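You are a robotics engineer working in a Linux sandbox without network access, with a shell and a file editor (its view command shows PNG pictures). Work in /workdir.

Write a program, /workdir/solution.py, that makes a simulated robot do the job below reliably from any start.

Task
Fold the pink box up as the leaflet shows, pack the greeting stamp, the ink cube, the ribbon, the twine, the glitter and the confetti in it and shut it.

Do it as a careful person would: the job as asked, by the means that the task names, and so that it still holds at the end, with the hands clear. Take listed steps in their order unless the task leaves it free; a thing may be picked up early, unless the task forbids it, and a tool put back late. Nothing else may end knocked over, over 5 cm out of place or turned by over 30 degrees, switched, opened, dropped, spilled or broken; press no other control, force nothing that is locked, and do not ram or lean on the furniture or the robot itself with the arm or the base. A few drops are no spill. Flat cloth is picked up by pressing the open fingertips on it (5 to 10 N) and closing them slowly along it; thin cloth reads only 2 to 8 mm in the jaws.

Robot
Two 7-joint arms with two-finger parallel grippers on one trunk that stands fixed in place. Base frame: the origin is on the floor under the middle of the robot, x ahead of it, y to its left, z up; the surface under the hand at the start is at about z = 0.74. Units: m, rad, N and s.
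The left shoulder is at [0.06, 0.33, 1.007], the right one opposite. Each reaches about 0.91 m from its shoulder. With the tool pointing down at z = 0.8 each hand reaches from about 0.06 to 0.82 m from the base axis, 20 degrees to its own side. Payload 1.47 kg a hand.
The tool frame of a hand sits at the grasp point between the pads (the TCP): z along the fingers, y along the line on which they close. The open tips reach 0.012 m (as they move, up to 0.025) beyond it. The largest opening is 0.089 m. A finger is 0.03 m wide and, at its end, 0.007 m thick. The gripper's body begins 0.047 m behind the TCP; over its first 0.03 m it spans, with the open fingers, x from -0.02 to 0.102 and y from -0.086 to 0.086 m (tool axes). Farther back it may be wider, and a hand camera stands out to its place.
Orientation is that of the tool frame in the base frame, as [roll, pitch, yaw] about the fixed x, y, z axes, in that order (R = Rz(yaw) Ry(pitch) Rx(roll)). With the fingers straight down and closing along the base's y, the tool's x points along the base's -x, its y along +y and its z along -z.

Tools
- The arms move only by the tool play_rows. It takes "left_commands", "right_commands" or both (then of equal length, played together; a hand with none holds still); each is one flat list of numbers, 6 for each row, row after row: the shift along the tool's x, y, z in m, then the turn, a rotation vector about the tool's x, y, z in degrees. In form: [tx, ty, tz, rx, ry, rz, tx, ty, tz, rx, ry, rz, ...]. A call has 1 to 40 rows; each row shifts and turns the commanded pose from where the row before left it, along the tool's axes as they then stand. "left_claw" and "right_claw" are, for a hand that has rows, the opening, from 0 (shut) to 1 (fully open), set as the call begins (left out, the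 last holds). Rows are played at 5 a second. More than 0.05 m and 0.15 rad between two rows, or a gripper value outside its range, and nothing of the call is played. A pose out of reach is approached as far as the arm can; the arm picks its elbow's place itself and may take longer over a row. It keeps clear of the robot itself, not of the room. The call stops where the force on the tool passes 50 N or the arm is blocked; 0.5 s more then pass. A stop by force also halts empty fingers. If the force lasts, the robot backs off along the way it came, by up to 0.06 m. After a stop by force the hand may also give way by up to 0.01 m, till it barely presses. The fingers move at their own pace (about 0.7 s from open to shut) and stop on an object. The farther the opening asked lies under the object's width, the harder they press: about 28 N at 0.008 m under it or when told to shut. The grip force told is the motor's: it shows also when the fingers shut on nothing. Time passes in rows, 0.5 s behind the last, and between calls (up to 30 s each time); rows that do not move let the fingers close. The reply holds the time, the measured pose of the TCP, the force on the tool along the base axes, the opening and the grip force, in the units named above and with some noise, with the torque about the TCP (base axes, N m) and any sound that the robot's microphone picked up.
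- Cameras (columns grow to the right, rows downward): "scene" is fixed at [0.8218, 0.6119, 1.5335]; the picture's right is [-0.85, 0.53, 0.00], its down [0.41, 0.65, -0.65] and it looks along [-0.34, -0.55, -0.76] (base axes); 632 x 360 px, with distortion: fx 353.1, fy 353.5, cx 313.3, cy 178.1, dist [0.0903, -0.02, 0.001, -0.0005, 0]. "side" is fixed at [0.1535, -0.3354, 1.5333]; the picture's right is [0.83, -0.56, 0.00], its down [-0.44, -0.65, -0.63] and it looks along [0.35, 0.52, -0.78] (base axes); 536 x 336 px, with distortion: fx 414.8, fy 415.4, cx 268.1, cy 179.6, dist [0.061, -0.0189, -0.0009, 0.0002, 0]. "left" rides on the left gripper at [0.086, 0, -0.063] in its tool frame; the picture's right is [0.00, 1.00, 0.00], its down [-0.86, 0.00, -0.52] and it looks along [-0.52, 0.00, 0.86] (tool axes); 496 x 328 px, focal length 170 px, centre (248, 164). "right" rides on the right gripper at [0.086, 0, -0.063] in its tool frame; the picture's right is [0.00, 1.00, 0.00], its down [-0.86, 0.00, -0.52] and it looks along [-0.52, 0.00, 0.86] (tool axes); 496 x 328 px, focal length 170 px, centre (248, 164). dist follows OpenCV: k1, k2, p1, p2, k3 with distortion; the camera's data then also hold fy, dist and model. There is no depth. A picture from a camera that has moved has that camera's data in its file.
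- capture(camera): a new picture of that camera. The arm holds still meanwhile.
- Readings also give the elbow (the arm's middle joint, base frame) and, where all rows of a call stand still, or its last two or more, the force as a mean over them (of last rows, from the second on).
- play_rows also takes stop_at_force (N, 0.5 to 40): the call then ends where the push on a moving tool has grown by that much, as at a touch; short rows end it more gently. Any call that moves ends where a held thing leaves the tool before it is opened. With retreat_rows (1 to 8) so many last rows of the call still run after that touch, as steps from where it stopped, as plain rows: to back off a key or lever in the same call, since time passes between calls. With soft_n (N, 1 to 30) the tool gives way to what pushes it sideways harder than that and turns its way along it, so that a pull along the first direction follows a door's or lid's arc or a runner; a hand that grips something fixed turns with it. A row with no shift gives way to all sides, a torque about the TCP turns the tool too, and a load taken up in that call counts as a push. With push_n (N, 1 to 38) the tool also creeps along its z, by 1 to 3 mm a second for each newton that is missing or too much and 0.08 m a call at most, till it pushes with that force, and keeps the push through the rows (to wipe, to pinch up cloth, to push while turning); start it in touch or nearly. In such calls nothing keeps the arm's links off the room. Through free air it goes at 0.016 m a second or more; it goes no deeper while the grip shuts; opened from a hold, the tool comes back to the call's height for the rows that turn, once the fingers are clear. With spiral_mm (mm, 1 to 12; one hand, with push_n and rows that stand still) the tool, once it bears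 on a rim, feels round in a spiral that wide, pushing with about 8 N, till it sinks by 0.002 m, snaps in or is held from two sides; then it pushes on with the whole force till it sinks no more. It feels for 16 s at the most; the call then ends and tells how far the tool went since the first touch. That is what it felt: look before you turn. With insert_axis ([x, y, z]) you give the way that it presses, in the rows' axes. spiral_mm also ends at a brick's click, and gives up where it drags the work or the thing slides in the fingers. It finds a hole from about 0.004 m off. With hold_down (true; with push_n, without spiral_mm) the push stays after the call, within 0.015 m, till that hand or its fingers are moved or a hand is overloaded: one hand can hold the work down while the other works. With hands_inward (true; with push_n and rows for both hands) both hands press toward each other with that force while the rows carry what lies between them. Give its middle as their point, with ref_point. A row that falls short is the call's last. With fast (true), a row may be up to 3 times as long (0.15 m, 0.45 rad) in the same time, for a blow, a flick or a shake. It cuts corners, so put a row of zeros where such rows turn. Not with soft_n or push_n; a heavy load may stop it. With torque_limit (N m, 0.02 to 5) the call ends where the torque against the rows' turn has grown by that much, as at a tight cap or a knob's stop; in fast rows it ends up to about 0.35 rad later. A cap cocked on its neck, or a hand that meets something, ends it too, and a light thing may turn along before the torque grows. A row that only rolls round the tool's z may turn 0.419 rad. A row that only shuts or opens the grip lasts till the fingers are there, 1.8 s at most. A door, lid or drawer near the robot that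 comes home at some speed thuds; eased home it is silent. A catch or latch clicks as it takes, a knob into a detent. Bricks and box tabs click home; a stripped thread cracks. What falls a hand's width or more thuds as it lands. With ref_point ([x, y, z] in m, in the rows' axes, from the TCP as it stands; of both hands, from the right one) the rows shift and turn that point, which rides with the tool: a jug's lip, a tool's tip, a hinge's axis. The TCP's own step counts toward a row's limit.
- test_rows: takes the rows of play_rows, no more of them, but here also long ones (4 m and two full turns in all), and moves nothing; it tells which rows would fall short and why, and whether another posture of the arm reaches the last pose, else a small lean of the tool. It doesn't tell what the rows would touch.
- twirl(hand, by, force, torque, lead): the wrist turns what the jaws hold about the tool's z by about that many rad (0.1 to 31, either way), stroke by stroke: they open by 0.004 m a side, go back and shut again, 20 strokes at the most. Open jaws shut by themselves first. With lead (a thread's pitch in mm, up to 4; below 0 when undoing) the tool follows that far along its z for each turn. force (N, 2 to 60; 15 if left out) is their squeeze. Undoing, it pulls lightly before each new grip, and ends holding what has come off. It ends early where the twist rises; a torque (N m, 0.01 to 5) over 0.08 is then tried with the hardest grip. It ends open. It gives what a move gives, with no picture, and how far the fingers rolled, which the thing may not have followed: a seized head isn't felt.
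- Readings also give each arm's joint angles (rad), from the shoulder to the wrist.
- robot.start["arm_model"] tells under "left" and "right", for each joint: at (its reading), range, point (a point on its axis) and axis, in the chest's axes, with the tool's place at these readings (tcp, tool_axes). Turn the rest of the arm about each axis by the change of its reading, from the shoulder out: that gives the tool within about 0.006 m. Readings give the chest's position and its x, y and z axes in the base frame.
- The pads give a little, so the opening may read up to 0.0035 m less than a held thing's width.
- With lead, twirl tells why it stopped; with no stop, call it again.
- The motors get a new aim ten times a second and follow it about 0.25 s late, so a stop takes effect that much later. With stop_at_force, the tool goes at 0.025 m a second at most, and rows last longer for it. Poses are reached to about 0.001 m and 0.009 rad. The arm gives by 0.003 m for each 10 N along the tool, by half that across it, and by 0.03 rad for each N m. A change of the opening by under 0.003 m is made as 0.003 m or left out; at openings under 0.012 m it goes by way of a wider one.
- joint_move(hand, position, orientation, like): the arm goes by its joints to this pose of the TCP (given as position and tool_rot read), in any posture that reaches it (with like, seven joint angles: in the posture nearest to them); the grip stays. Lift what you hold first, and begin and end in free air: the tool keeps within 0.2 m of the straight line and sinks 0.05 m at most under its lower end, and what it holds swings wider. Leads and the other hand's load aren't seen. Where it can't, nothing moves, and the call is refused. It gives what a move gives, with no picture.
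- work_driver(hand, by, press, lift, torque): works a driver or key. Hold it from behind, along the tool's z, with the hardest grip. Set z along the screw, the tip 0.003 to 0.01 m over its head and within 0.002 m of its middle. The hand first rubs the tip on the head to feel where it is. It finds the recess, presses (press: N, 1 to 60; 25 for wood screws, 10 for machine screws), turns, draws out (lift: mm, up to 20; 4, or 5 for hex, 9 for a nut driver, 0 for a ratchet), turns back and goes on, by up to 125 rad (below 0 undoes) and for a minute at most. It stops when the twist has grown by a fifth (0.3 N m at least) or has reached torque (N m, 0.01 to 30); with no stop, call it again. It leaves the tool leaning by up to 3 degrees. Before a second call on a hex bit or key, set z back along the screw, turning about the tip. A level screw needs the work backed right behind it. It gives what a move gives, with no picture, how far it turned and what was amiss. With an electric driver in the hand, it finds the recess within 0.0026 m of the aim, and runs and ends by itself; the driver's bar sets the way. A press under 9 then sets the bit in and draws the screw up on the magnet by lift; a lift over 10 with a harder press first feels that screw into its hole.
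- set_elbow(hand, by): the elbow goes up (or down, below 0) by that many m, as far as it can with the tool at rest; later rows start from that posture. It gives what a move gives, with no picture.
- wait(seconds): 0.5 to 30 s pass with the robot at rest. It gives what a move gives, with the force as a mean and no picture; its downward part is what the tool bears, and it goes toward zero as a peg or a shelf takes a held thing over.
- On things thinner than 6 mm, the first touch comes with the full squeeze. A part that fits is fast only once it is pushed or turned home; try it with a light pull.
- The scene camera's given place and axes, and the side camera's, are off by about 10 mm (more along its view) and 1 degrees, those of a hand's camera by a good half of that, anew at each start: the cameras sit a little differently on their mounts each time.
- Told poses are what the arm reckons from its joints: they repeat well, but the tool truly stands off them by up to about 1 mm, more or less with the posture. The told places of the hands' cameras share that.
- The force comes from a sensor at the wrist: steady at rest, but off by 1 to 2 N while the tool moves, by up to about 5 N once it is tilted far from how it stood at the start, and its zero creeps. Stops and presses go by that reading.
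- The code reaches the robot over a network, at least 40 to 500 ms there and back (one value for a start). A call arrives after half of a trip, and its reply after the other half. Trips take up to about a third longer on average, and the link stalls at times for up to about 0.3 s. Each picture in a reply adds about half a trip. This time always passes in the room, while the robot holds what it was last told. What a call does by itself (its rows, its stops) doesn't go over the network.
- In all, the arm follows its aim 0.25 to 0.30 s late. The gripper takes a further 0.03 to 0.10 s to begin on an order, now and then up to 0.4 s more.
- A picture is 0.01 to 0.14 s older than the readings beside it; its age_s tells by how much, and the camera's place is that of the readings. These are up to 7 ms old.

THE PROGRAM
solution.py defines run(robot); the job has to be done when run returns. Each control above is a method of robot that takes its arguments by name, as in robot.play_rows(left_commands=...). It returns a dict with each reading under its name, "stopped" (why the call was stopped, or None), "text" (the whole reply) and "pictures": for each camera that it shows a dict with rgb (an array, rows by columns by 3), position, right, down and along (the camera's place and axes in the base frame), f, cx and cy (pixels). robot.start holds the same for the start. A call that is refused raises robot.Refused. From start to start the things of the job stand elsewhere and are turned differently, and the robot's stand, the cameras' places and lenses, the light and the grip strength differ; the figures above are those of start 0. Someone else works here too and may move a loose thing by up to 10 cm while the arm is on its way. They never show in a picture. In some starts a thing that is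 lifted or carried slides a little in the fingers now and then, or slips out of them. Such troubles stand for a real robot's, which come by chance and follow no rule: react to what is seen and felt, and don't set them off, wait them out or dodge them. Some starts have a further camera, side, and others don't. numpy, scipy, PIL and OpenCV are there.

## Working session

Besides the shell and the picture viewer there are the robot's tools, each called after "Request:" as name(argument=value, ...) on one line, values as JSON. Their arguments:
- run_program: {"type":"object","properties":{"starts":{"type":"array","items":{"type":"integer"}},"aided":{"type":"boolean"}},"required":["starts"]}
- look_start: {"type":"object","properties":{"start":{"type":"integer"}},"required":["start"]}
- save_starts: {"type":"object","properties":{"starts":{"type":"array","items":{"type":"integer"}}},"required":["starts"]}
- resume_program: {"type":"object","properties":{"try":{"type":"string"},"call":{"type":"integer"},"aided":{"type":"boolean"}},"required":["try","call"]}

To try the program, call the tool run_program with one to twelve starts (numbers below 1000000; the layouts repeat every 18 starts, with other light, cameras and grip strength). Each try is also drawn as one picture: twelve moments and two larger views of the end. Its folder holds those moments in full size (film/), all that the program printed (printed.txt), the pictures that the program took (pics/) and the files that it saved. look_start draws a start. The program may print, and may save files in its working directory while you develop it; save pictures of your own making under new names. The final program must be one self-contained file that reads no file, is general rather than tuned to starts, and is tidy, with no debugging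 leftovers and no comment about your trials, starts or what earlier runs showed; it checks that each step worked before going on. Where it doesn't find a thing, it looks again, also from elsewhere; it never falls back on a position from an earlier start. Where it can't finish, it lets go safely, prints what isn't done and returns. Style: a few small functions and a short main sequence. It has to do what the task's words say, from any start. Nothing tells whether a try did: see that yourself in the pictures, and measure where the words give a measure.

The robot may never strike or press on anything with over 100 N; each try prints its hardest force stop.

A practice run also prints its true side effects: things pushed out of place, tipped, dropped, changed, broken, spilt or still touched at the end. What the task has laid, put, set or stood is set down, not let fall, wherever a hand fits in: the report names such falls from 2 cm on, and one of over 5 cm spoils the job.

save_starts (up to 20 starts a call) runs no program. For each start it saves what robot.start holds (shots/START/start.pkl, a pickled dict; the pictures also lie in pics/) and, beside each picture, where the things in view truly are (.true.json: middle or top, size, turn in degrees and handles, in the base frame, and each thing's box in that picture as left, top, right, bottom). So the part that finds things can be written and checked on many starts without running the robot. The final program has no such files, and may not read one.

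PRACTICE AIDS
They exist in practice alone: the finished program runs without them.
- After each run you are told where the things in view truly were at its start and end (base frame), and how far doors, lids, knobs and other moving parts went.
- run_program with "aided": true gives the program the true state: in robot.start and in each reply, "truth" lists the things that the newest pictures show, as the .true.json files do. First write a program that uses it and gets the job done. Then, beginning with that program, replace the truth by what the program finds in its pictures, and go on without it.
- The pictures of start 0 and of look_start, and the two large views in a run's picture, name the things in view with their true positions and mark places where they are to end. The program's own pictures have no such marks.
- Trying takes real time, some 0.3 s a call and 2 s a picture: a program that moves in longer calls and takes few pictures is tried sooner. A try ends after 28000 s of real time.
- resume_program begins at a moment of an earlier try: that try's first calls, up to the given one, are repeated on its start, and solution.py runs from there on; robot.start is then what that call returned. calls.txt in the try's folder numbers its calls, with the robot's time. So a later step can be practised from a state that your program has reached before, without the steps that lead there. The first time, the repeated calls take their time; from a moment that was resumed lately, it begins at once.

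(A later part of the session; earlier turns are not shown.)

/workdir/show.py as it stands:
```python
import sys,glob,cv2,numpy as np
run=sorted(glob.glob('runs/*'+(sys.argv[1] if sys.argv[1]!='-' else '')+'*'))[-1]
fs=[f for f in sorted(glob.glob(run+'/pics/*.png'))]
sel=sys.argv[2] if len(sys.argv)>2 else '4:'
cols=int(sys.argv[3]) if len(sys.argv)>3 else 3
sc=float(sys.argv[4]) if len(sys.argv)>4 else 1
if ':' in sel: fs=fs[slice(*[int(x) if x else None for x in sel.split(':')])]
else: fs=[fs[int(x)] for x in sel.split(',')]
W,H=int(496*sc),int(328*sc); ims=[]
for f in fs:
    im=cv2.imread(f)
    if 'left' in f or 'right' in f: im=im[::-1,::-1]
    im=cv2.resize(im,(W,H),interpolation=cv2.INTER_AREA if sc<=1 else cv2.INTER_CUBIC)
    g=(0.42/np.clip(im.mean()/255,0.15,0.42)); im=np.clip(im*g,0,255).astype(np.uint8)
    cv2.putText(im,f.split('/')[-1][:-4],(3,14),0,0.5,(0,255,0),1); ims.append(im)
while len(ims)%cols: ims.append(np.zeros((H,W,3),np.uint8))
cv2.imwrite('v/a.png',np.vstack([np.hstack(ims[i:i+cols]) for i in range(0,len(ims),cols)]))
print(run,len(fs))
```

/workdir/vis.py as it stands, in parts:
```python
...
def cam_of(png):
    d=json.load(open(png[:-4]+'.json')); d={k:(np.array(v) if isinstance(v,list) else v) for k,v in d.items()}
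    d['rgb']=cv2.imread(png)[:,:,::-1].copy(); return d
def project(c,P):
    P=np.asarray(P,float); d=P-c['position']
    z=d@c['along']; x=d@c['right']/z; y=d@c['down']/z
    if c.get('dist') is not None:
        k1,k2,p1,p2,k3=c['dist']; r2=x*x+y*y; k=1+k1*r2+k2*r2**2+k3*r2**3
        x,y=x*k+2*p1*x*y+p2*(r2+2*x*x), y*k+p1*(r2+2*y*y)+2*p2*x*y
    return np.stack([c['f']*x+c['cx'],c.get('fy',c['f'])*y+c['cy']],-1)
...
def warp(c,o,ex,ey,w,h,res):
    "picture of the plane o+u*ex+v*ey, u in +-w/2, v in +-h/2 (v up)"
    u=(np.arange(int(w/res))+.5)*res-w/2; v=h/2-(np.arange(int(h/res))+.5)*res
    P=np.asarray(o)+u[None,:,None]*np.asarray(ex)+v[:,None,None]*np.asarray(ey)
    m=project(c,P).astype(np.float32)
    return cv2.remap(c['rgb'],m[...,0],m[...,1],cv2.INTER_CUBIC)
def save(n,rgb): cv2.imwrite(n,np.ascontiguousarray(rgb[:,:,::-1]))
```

```bash
cd /workdir; ls -ld --time-style=full-iso runs/*|tail -2; cat $(ls -d runs/*start22|tail -1)/log.txt; cat $(ls -d runs/*start40|tail -1)/log.txt;  python3 show.py start22 0: 3 1
```

```text
drwxr-xr-x 4 agent agent 4096 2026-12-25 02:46:07.034586266 +0000 runs/013_start22
drwxr-xr-x 4 agent agent 4096 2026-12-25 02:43:17.782593867 +0000 runs/013_start40
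1 L -120,-0,212  F-0,-0,0 w89 [0 0 1|-88 ]  
   q [[-1.9, -1.7, 0.9, 2.2, 1.3, 2.2, 0.6], [-1.3, -0.6, 1.0, 2.1, 0.5, 1.4, 2.6]]
2 R 159,-0,212  F-0,-0,0 w89 [0 0 1|-88 ]  
   q [[-1.9, -1.7, 0.9, 2.2, 1.3, 2.2, 0.6], [-0.2, 0.5, 1.1, 1.7, -0.5, 1.2, 1.0]]
3 L -50,-0,14  F1,0,0 w0 [0 0 1|-88 ]  
4 L -51,-0,8 e-1,-0,14 F-1,0,1 w0 [0 0 1|-88 ] STOP 
5 L -51,-1,7 e1,5,12 F1,6,22 w0 [0 0 1|-88 ]  
6 L -51,-1,7 e1,5,12 F3,3,28 w0 [0 0 1|-88 ]  
7 R 125,0,11  F0,-0,0 w62 [0 0 1|-88 ]  
8 R 127,0,3 e2,0,7 F0,0,0 w62 [0 0 1|-88 ] STOP 
9 R 116,1,3 e5,1,0 F10,-2,4 w64 [0 0 1|-88 ]  
z0 -0.2 F 9.7 d -9.0
10 R 94,1,41 e4,1,2 F10,-2,8 w64 [-1 0 1|-88 ] rs=55  
11 R 42,0,33  F3,0,1 w62 [-1 0 1|-88 ] rs=133  
12 wait [-1 0 1|-88 ] rs=134
13 R 104,-1,82  F-0,-0,-0 w62 [-1 0 1|-88 ] rs=75  
14 R 150,113,8  F0,0,-0 w49 [-1 0 1|-88 ] rbe=1 rs=75  
15 R 94,58,9  F-1,1,0 w49 [-1 0 1|-88 ] rbe=127 rs=80  
16 R 90,50,8  F0,0,-1 w26 [-1 0 1|-88 ] rbe=144 rs=88  
17 R 94,44,9  F-0,0,0 w18 [-1 0 1|-88 ] rbe=159 rs=88  
18 R 98,43,8  F-2,3,-0 w8 [-1 0 1|-88 ] rbe=172 rs=89  
19 R 92,46,8  F-0,-0,-0 w22 [-1 0 1|-88 ] rbe=152 rs=88  
20 R 96,86,8  F0,-0,0 w50 [-1 0 1|-88 ] rbe=90 rs=75  
21 R 96,86,79  F-0,-0,0 w50 [-1 0 1|-88 ] rbe=90 rs=75  
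22 R 151,-112,34 e0,0,26 F1,-0,2 w50 [-2 0 2|-88 ] rs=74 STOP stops so far: 1, the hardest at 50 N | stopped in row 7 (right hand): the force on the tool passed its limit 
23 R 146,-114,8 e52,-57,-0 F2,-1,3 w52 [-8 3 1|-88 ] lfe=1 rfe=-3 rs=37 wt=1  stops so far: 1, the hardest at 50 N
24 R 142,-106,7 e52,-56,-1 F-0,0,-0 w27 [-13 8 1|-88 ] lfe=1 rfe=-1 rs=57 wt=1  stops so far: 1, the hardest at 50 N
25 R 146,-100,7 e52,-56,-1 F-0,0,-0 w17 [-13 8 1|-88 ] lfe=1 rfe=-1 rs=58 wt=1  stops so far: 1, the hardest at 50 N
26 R 150,-97,8 e51,-56,-0 F0,0,0 w9 [-13 8 1|-88 ] lfe=1 rfe=-1 rs=58 wt=1  stops so far: 1, the hardest at 50 N
27 R 144,-102,7 e52,-56,-1 F-0,0,0 w22 [-13 8 1|-88 ] lfe=1 rfe=-1 rs=58 wt=1  stops so far: 1, the hardest at 50 N
28 R 145,-114,7 e49,-27,-1 F0,0,0 w49 [-13 8 1|-88 ] lfe=1 rfe=2 rs=62 wt=1  stops so far: 1, the hardest at 50 N
29 R 146,-114,77 e50,-28,-1 F-0,0,-0 w49 [-13 8 1|-88 ] lfe=1 rfe=1 wt=1  stops so far: 1, the hardest at 50 N
30 L -53,-1,32  F-0,1,-0 w0 [-13 8 1|-88 ] lfe=1 rfe=1 wt=1  stops so far: 1, the hardest at 50 N
31 L -53,-1,102  F0,1,-0 w0 [-13 8 1|-88 ] lfe=1 rfe=1 rs=62 wt=1  stops so far: 1, the hardest at 50 N
32 L -124,1,110  F0,0,-0 w0 [0 0 1|-88 ] lfe=1 rbe=90 rfe=1 rs=62 wt=1  stops so far: 1, the hardest at 50 N
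32 R 110,-27,110 e50,-27,-1 F-0,-0,0 w49 [0 0 1|-88 ] lfe=1 rbe=90 rfe=1 rs=62 wt=1  stops so far: 1, the hardest at 50 N
33 R 98,-27,15 e48,-27,1 F-1,1,4 w0 [-0 -1 2|-88 ] rbe=89 rfe=1 rs=36  stops so far: 1, the hardest at 50 N
34 R 98,-27,12 e48,-27,18 F-0,-0,1 w0 [1 -1 1|-88 ] rbe=89 rfe=1 rs=22 STOP stops so far: 1, the hardest at 50 N
35 R 102,-28,7 e-2,3,8 F-3,3,10 w0 [2 -2 3|-88 1] rbe=89 rfe=1  stops so far: 1, the hardest at 50 N
36 R 102,-28,7 e-2,3,8 F5,-4,30 w0 [2 -2 3|-88 1] rbe=89 rfe=1  stops so far: 1, the hardest at 50 N
37 L -124,1,10  F-0,0,-0 w62 [0 0 3|-88 1] rbe=89 rfe=1  stops so far: 1, the hardest at 50 N
38 L -124,1,3 e1,1,7 F-0,-1,1 w62 [0 0 2|-88 ] rbe=89 rfe=1 STOP stops so far: 1, the hardest at 50 N
39 L -115,-0,3 e-4,-0,0 F-9,1,1 w64 [0 0 2|-88 ] rbe=89 rfe=1  stops so far: 1, the hardest at 50 N
z0 0.0 F 8.8 d -9.6
40 L -105,-1,42 e-15,-1,3 F-29,2,4 w68 [6 -0 18|-87 9] fw=2 rbe=89 rfe=1 rs=10  stops so far: 1, the hardest at 50 N
41 L -72,-1,36 e-31,-1,3 F0,0,-0 w62 [32 2 1|-87 ] ls=10 rbe=89 rs=20 STOP stops so far: 2, the hardest at 50 N | stopped in row 4 (right hand): the force on the tool passed its limit 
42 wait [32 2 1|-87 ] ls=10 rbe=89 rs=20
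43 L -107,-1,82 e-3,-1,-1 F-0,0,-0 w62 [32 2 1|-87 ] ls=10 rbe=89 rs=20  stops so far: 2, the hardest at 50 N
44 L -153,112,8 e-3,-0,0 F-0,0,-0 w49 [32 2 1|-87 ] ls=10 rbe=89 rs=20  stops so far: 2, the hardest at 50 N
45 L -127,115,9 e-33,57,1 F-1,1,-0 w49 [47 -3 1|-89 ] ls=10 rbe=89 rs=21 STOP stops so far: 2, the hardest at 50 N | stopped in row 5 (right hand): the held thing left the tool; the comma
46 L -90,49,8  F-0,0,-0 w26 [80 -21 1|-85 ] ls=10 rbe=89 rs=21  stops so far: 2, the hardest at 50 N
47 L -95,43,7  F-0,0,-0 w17 [80 -21 1|-85 ] ls=10 rbe=89 rs=21  stops so far: 2, the hardest at 50 N
48 L -98,41,8  F-0,0,-0 w8 [80 -21 1|-85 ] ls=10 rbe=89 rs=21  stops so far: 2, the hardest at 50 N
49 L -92,46,8  F-0,0,-0 w22 [80 -21 1|-85 ] ls=10 rbe=89 rs=21  stops so far: 2, the hardest at 50 N
50 L -96,86,8  F-0,0,-0 w50 [88 -20 1|-88 ] ls=9 rbe=89 rs=21  stops so far: 2, the hardest at 50 N
51 L -96,86,78  F-0,0,-0 w50 [88 -20 1|-88 ] rbe=89 rs=21  stops so far: 2, the hardest at 50 N
52 L -151,-112,8  F-0,0,-0 w50 [88 -20 1|-88 ] rbe=89 rs=21  stops so far: 2, the hardest at 50 N
53 L -94,-58,8  F-0,-0,-0 w50 [90 -19 1|-88 ] ls=9 rbe=89 rs=21  stops so far: 2, the hardest at 50 N
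54 L -90,-49,9  F-0,0,-0 w26 [90 -19 1|-88 ] ls=9 rbe=89 rs=21  stops so far: 2, the hardest at 50 N
55 L -95,-44,8  F-0,-0,-0 w18 [90 -19 1|-88 ] ls=9 rbe=89 rs=21  stops so far: 2, the hardest at 50 N
56 L -99,-41,8  F-0,0,0 w9 [90 -19 1|-88 ] ls=9 rbe=89 rs=21  stops so far: 2, the hardest at 50 N
57 L -93,-46,8  F-0,0,-0 w22 [90 -19 1|-88 ] ls=9 rbe=89 rs=21  stops so far: 2, the hardest at 50 N
58 L -96,-87,8  F-0,0,-0 w49 [90 -19 1|-88 ] ls=9 rbe=89 rs=21  stops so far: 2, the hardest at 50 N
59 L -96,-87,78  F-0,0,0 w49 [90 -19 1|-88 ] ls=9 rbe=89 rs=21  stops so far: 2, the hardest at 50 N
60 R 105,-22,32  F-0,-0,-0 w0 [90 -19 1|-88 ] ls=9 rbe=89 rs=21  stops so far: 2, the hardest at 50 N
61 R 106,-22,102  F0,0,0 w0 [90 -19 1|-88 ] ls=9 rbe=89 rs=21  stops so far: 2, the hardest at 50 N
62 LOOK scene [0 0 1|-88 ] ls=9 rbe=89 rs=21
63 R 111,-140,111  F-0,-0,-0 w0 [0 0 1|-88 ] ls=9 rs=21  stops so far: 2, the hardest at 50 N
64 L -107,27,13  F-0,0,-0 w40 [0 0 1|-88 ] ls=9  stops so far: 2, the hardest at 50 N
65 L -102,27,5  F-0,0,0 w0 [0 0 1|-88 ] ls=9  stops so far: 2, the hardest at 50 N
66 L -102,30,37  F-0,1,-1 w0 [0 0 1|-88 ] ls=9  stops so far: 2, the hardest at 50 N
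67 R 98,-189,13  F0,0,0 w52 [0 0 1|-88 ] ls=9  stops so far: 2, the hardest at 50 N
68 LOOK right [0 0 1|-88 ] ls=9
69 L -102,27,4 e-1,0,4 F-1,-3,10 w0 [0 1 1|-88 ] ls=6  stops so far: 2, the hardest at 50 N
70 L -102,27,3 e-1,0,4 F-1,-6,21 w0 [0 1 2|-88 ] ls=4  stops so far: 2, the hardest at 50 N
71 R 98,-151,37  F0,0,0 w52 [0 1 2|-88 ] ls=4  stops so far: 2, the hardest at 50 N
72 R 98,-126,51  F0,0,0 w52 [0 1 2|-88 ] ls=4  stops so far: 2, the hardest at 50 N
73 LOOK scene [0 1 2|-88 ] ls=4
74 R 60,-125,79 e80,-24,-7 F0,0,0 w52 [0 2 2|-88 ] ls=4  stops so far: 2, the hardest at 50 N
75 R 61,-99,73 e80,-24,-7 F0,-0,0 w52 [0 2 2|-88 ] ls=4  stops so far: 2, the hardest at 50 N
76 R 60,-82,49 e80,-24,-8 F0,0,0 w52 [0 2 2|-88 ] ls=4 rs=21  stops so far: 2, the hardest at 50 N
77 LOOK scene [0 2 2|-88 ] ls=4 rs=21
78 R 60,-83,30 e79,-24,-7 F-0,0,0 w52 [0 2 2|-88 ] ls=4 rs=21  stops so far: 2, the hardest at 50 N
79 LOOK scene [0 2 2|-88 ] ls=4 rs=21
80 R 60,-77,21 e80,-24,-8 F0,0,0 w30 [0 2 2|-88 ] ls=4 rs=21  stops so far: 2, the hardest at 50 N
81 R 60,-82,15 e80,-24,-8 F-0,0,0 w22 [0 2 2|-88 ] ls=4 rs=21  stops so far: 2, the hardest at 50 N
82 R 60,-84,12 e80,-24,-8 F0,0,0 w16 [0 2 2|-88 ] ls=4 rs=21  stops so far: 2, the hardest at 50 N
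83 R 60,-87,10 e80,-24,-8 F-0,0,0 w9 [0 2 2|-88 ] ls=4 rs=21  stops so far: 2, the hardest at 50 N
84 R 60,-87,11 e80,-24,-8 F-0,0,0 w0 [0 2 2|-88 ] ls=4 rs=21  stops so far: 2, the hardest at 50 N
85 LOOK scene [0 2 2|-88 ] ls=4 rs=21
86 L -101,30,-1 e1,1,-4 F2,-0,10 w32 [-1 2 1|-88 ] ls=5 rs=21  stops so far: 2, the hardest at 50 N
87 L -102,27,83 e0,-1,-9 F-0,0,-0 w28 [-1 2 1|-88 ] ls=8 rs=21  stops so far: 2, the hardest at 50 N
88 R 60,-87,10 e80,-24,-8 F-0,0,0 w30 [-1 2 1|-88 ] ls=8 rs=21  stops so far: 2, the hardest at 50 N
89 R 60,-86,101 e80,-23,-8 F-0,0,0 w30 [-1 2 1|-88 ] ls=8 rs=21  stops so far: 2, the hardest at 50 N
90 LOOK right [-1 2 1|-88 ] ls=8 rs=21
91 LOOK scene [-1 2 1|-88 ] ls=8 rs=21
1 L -0,0,162  F0,0,-0 w89 [0 0 1|-88 ]  
   q [[-0.3, -0.1, 0.6, 2.3, 0.1, 0.9, 0.3], [1.3, -0.8, -0.7, 2.2, -0.5, 1.6, -2.4]]
2 L 0,-0,10  F-0,-0,0 w89 [0 0 1|-88 ]  
3 L -0,0,3 e-0,0,9 F-0,0,1 w89 [0 0 1|-88 ] STOP 
4 L 0,-0,3  F-1,-2,5 w89 [0 0 1|-88 ]  
5 L -0,2,3 e0,1,1 F-1,0,6 w89 [1 -1 1|-87 ]  
6 L -0,-1,39 e-0,-3,-3 F0,-0,0 w89 [1 -1 1|-87 ]  
7 L 0,1,11  F0,0,0 w89 [0 0 1|-87 ]  
8 L 0,1,3 e0,1,9 F-0,0,1 w89 [0 0 1|-87 ] STOP 
9 L 0,1,3 e0,0,3 F-0,-2,9 w89 [0 0 1|-87 ]  
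10 L 1,4,2 e1,3,1 F1,0,10 w91 [0 0 1|-87 ]  
11 L 0,1,34 e-1,-3,-6 F-0,-0,0 w89 [0 0 1|-87 ] STOP stopped in row 2 (left hand): the held thing left the tool; the comman
12 L 0,-0,10  F0,0,-0 w89 [0 0 1|-87 ]  
13 L 0,0,3 e0,0,9 F-0,-0,1 w89 [0 0 1|-87 ] STOP 
14 L 0,0,3  F-1,-2,5 w89 [0 0 1|-87 ]  
15 L -39,-18,3 e1,2,2 F2,1,4 w89 [-16 -8 1|-88 ]  
16 L -40,-20,39 e-1,-2,-4 F-0,-0,-0 w89 [-16 -8 1|-88 ]  
17 L 1,91,11  F0,-0,0 w89 [0 0 1|-88 ]  
18 L -0,91,3 e-0,1,9 F-0,-0,1 w89 [0 0 1|-88 ] STOP 
19 L -0,91,3  F-0,-2,4 w89 [0 0 1|-88 ]  
20 L 1,92,3 e1,1,2 F-1,1,6 w89 [2 -2 1|-88 ]  
21 L 0,90,39 e-0,-2,-4 F-0,-0,0 w89 [2 -2 1|-88 ]  
22 L -126,1,11  F-0,0,0 w89 [0 0 1|-88 ]  
23 L -125,1,3 e-0,1,9 F-0,-0,0 w89 [0 0 1|-88 ] STOP 
24 L -125,1,3  F-0,-2,5 w89 [0 0 1|-88 ]  
25 L -126,3,3 e-1,2,1 F-1,2,5 w89 [-1 -3 1|-90 ]  
26 L -125,-0,39 e1,-3,-3 F-0,-0,0 w89 [-1 -3 2|-90 ]  
runs/013_start22 12
```

```bash
cd /workdir && sed -n 20,26p runs/013_start22/calls.txt | cut -c1-260; ls runs/013_start22 runs/013_start22/film; python3 - <<'E'
import json,glob
for i in range(18):
    T={}
    for f in glob.glob(f'shots/{i}/pics/*.true.json'):
        for t in json.load(open(f))['things']: T[t['name']]=t
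    b=T['pink box']; pb=T.get('project board',{})
    print(i,b['centre'][:2],b['yaw'],'board',pb.get('centre',[0,0])[:2],pb.get('yaw'),[(n,t['centre']) for n,t in T.items() if not n.startswith(('pink','proj','greet','ink','rib','twi','gli','conf'))])
E
```

```text
20 41.7 s play_rows
21 43.1 s play_rows
22 45.4 s play_rows
23 46.8 s play_rows
24 48.0 s play_rows
25 49.2 s play_rows
26 50.4 s play_rows
runs/013_start22:
calls.txt
film
film.png
log.txt
pics
printed.txt
solution.py

runs/013_start22/film:
00_0s.png
01_19s.png
02_29s.png
03_47s.png
04_59s.png
05_80s.png
06_91s.png
07_108s.png
08_121s.png
09_131s.png
10_140s.png
11_148s.png
0 [0.427, 0.223] -42.0 board [0.579, -0.117] -95.0 []
1 [0.462, 0.108] -55.0 board [0, 0] None []
2 [0.522, 0.199] -72.0 board [0, 0] None []
3 [0.541, 0.283] 10.0 board [0.525, -0.099] 110.0 []
4 [0.463, 0.192] -88.0 board [0.522, -0.263] 3.0 []
5 [0.544, 0.278] -25.0 board [0, 0] None []
6 [0.6, 0.201] -50.0 board [0, 0] None []
7 [0.485, 0.143] -83.0 board [0, 0] None []
8 [0.4, 0.178] -58.0 board [0.435, -0.232] 69.0 []
9 [0.427, 0.138] -10.0 board [0.501, -0.158] 103.0 []
10 [0.386, 0.184] -96.0 board [0, 0] None []
11 [0.514, 0.093] -75.0 board [0, 0] None [('napkin', [0.493, -0.669, 0.761])]
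12 [0.608, 0.21] 14.0 board [0, 0] None []
13 [0.572, 0.28] 41.0 board [0, 0] None [('napkin', [0.443, -0.619, 0.761])]
14 [0.537, 0.252] -15.0 board [0.608, -0.194] -6.0 []
15 [0.464, 0.157] -107.0 board [0, 0] None []
16 [0.478, 0.109] 98.0 board [0.387, -0.199] -175.0 []
17 [0.546, 0.185] 4.0 board [0.595, -0.145] 100.0 []
```

View /workdir/runs/013_start22/film.png

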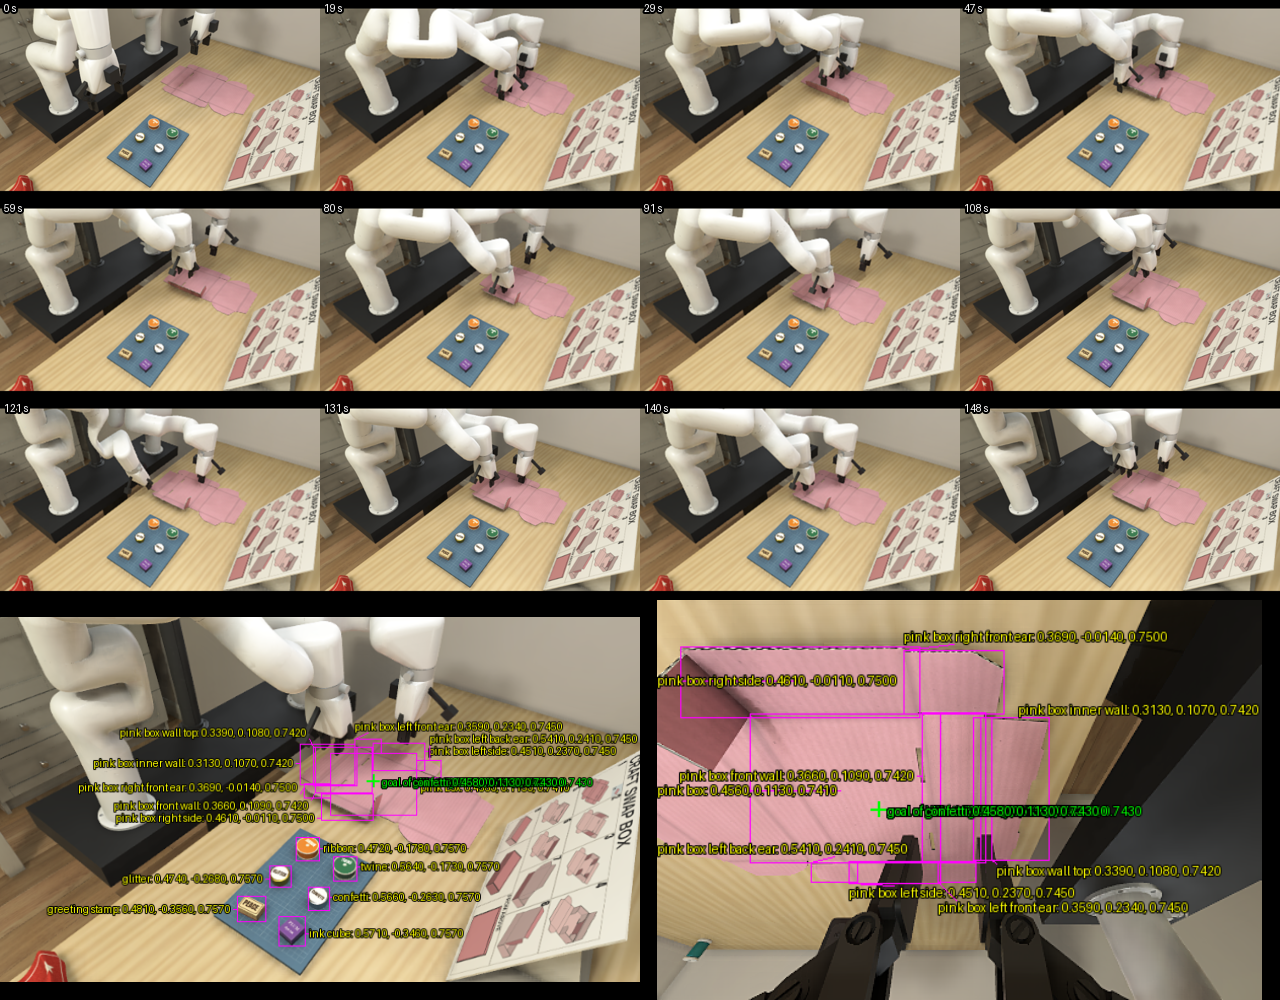

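```bash
cd /workdir && cat > top.py <<'E'
import numpy as np, cv2, glob, sys
from vis import *
ims=[]
for n in range(int(sys.argv[1]),int(sys.argv[2])):
    acc=[]
    for cam in ('scene','side','left','right'):
        f=f'shots/{n}/pics/000_{cam}.png'
        if not glob.glob(f): continue
        c=cam_of(f)
        res=0.003; u=(np.arange(int(1.5/res))+.5)*res-0.75; v=0.45-(np.arange(int(0.9/res))+.5)*res
        P=np.array([0.55,0.05,0.74])+u[None,:,None]*np.array([0,-1,0])+v[:,None,None]*np.array([1,0,0])
        d=P-c['position']; z=d@c['along']; m=project(c,P).astype(np.float32)
        ok=(z>0.05)&(np.hypot(d@c['right'],d@c['down'])<1.9*z)&(m[...,0]>0)&(m[...,1]>0)&(m[...,0]<c['rgb'].shape[1]-1)&(m[...,1]<c['rgb'].shape[0]-1)
        im=cv2.remap(c['rgb'],m[...,0],m[...,1],cv2.INTER_LINEAR).astype(float)
        hsv=cv2.cvtColor(im.astype(np.uint8),cv2.COLOR_RGB2HSV).astype(float)
        w=ok*(1+hsv[...,1])*(hsv[...,2]>50)*(1.0 if cam in('scene','side') else 0.8)+ok*0.1
        acc.append((im*ok[...,None],w))
    k=np.argmax([w for _,w in acc],0); im=np.take_along_axis(np.array([a for a,_ in acc]),k[None,...,None],0)[0].astype(np.uint8).copy()
    for y in (0,0.33,0.6): x=int((0.8-y)/0.003); cv2.line(im,(x,0),(x,300),(0,255,255),1)
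    for xx in (0.3,0.7): r=int((1.0-xx)/0.003); cv2.line(im,(0,r),(500,r),(0,255,255),1)
    cv2.putText(im,str(n),(3,18),0,0.7,(0,255,0),2); ims.append(im)
save('v/a.png',np.vstack([np.hstack(ims[i:i+3]) for i in range(0,len(ims),3)]))
E
python3 top.py 0 9; cp v/a.png v/b.png; python3 top.py 9 18
```

```text
(no output)
```

View /workdir/v/b.png

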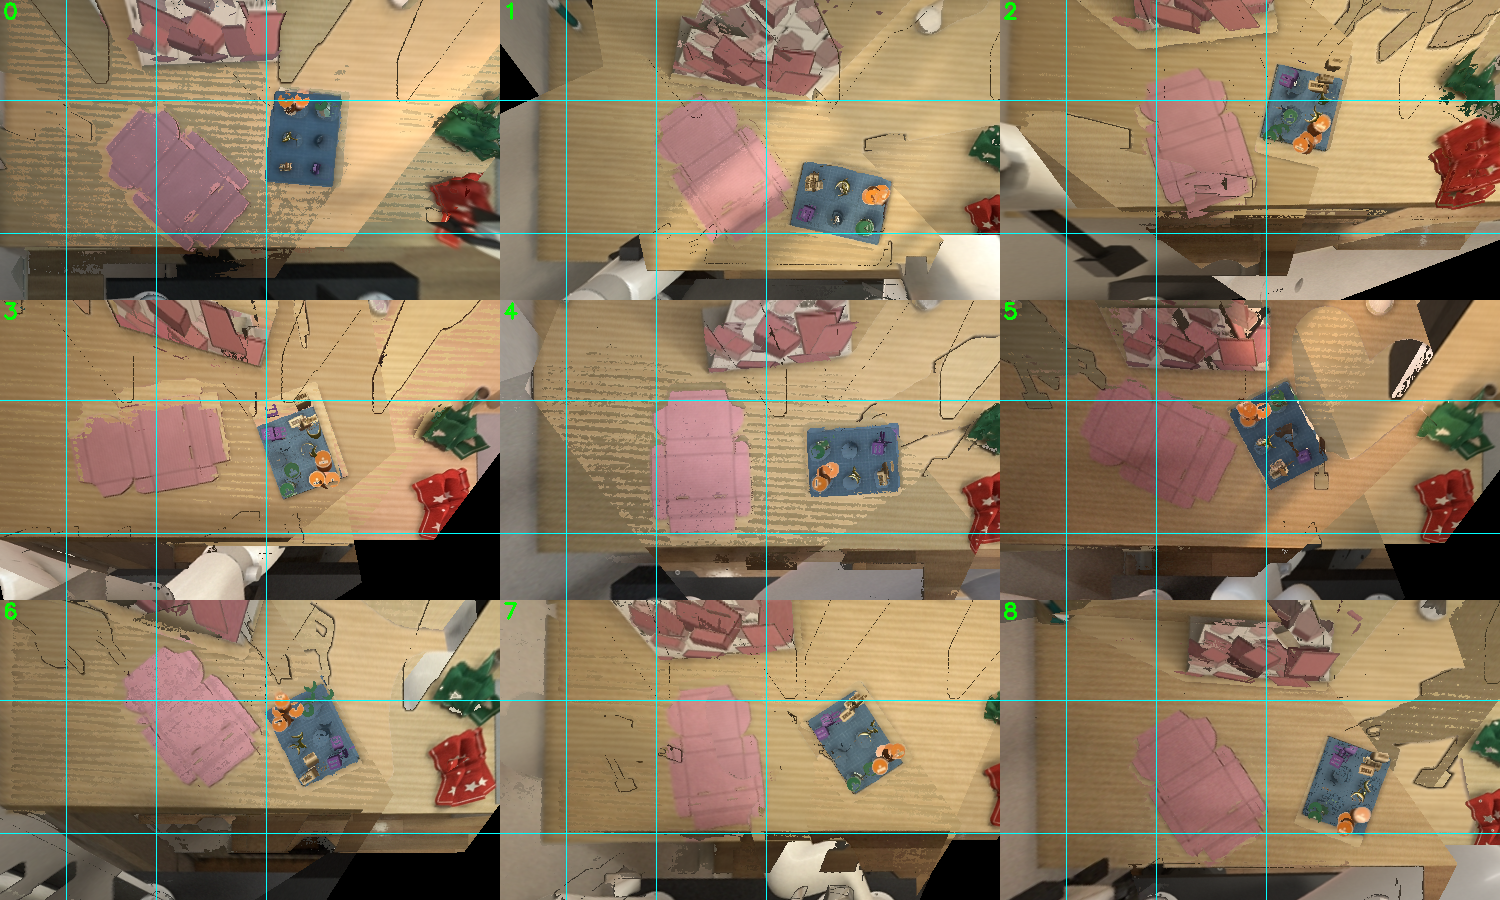

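View /workdir/v/a.png

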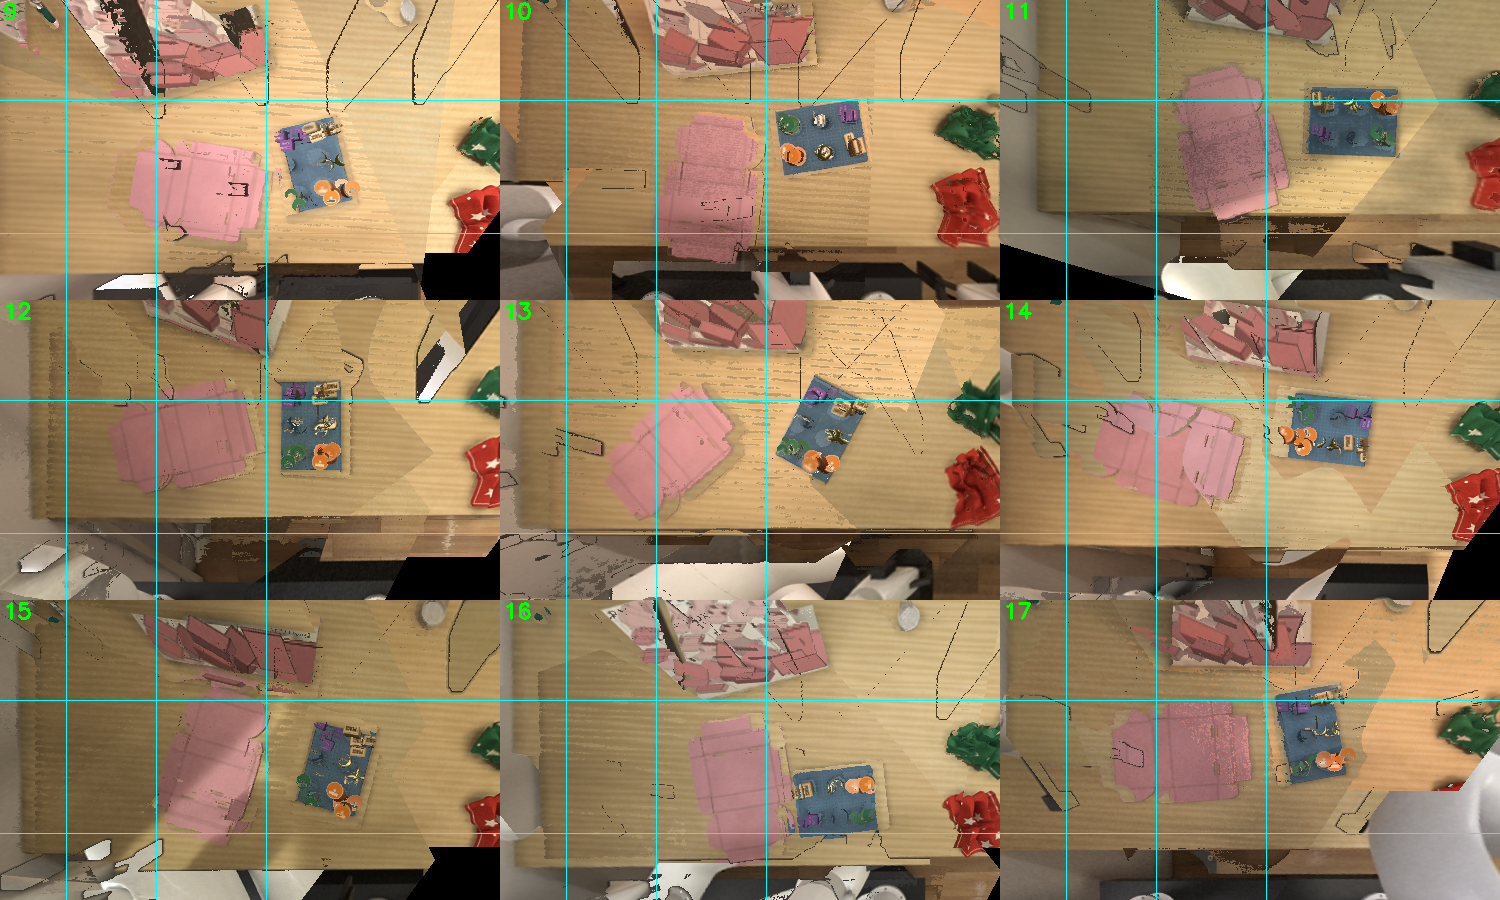

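```bash
cd /workdir && cat > v/o.py <<'E'
import sys; sys.path.insert(0,'.')
from vis import *
c=cam_of('shots/22/pics/000_left.png')
a=np.radians(-88); ex=np.array([np.cos(a),np.sin(a),0]); ey=np.array([-np.sin(a),np.cos(a),0]); o=np.array([.463,.192,.743])
ims=[]
for n in (22,4,40):
  c=cam_of(f'shots/{n}/pics/000_left.png')
  im=warp(c,o+ey*0.055,ex,ey,0.33,0.47,0.0006).copy()
  for x in range(-150,151,50): cv2.line(im,(int((x+165)/.6),0),(int((x+165)/.6),12),(0,255,0),1)
  for y in range(-150,280,50): cv2.line(im,(0,int((290-y)/.6)),(12,int((290-y)/.6)),(0,255,0),1); cv2.putText(im,str(y),(14,int((290-y)/.6)+4),0,.4,(0,255,0))
  ims.append(im)
save('v/a.png',np.hstack(ims))
E
python3 v/o.py
```

```text
(no output)
```

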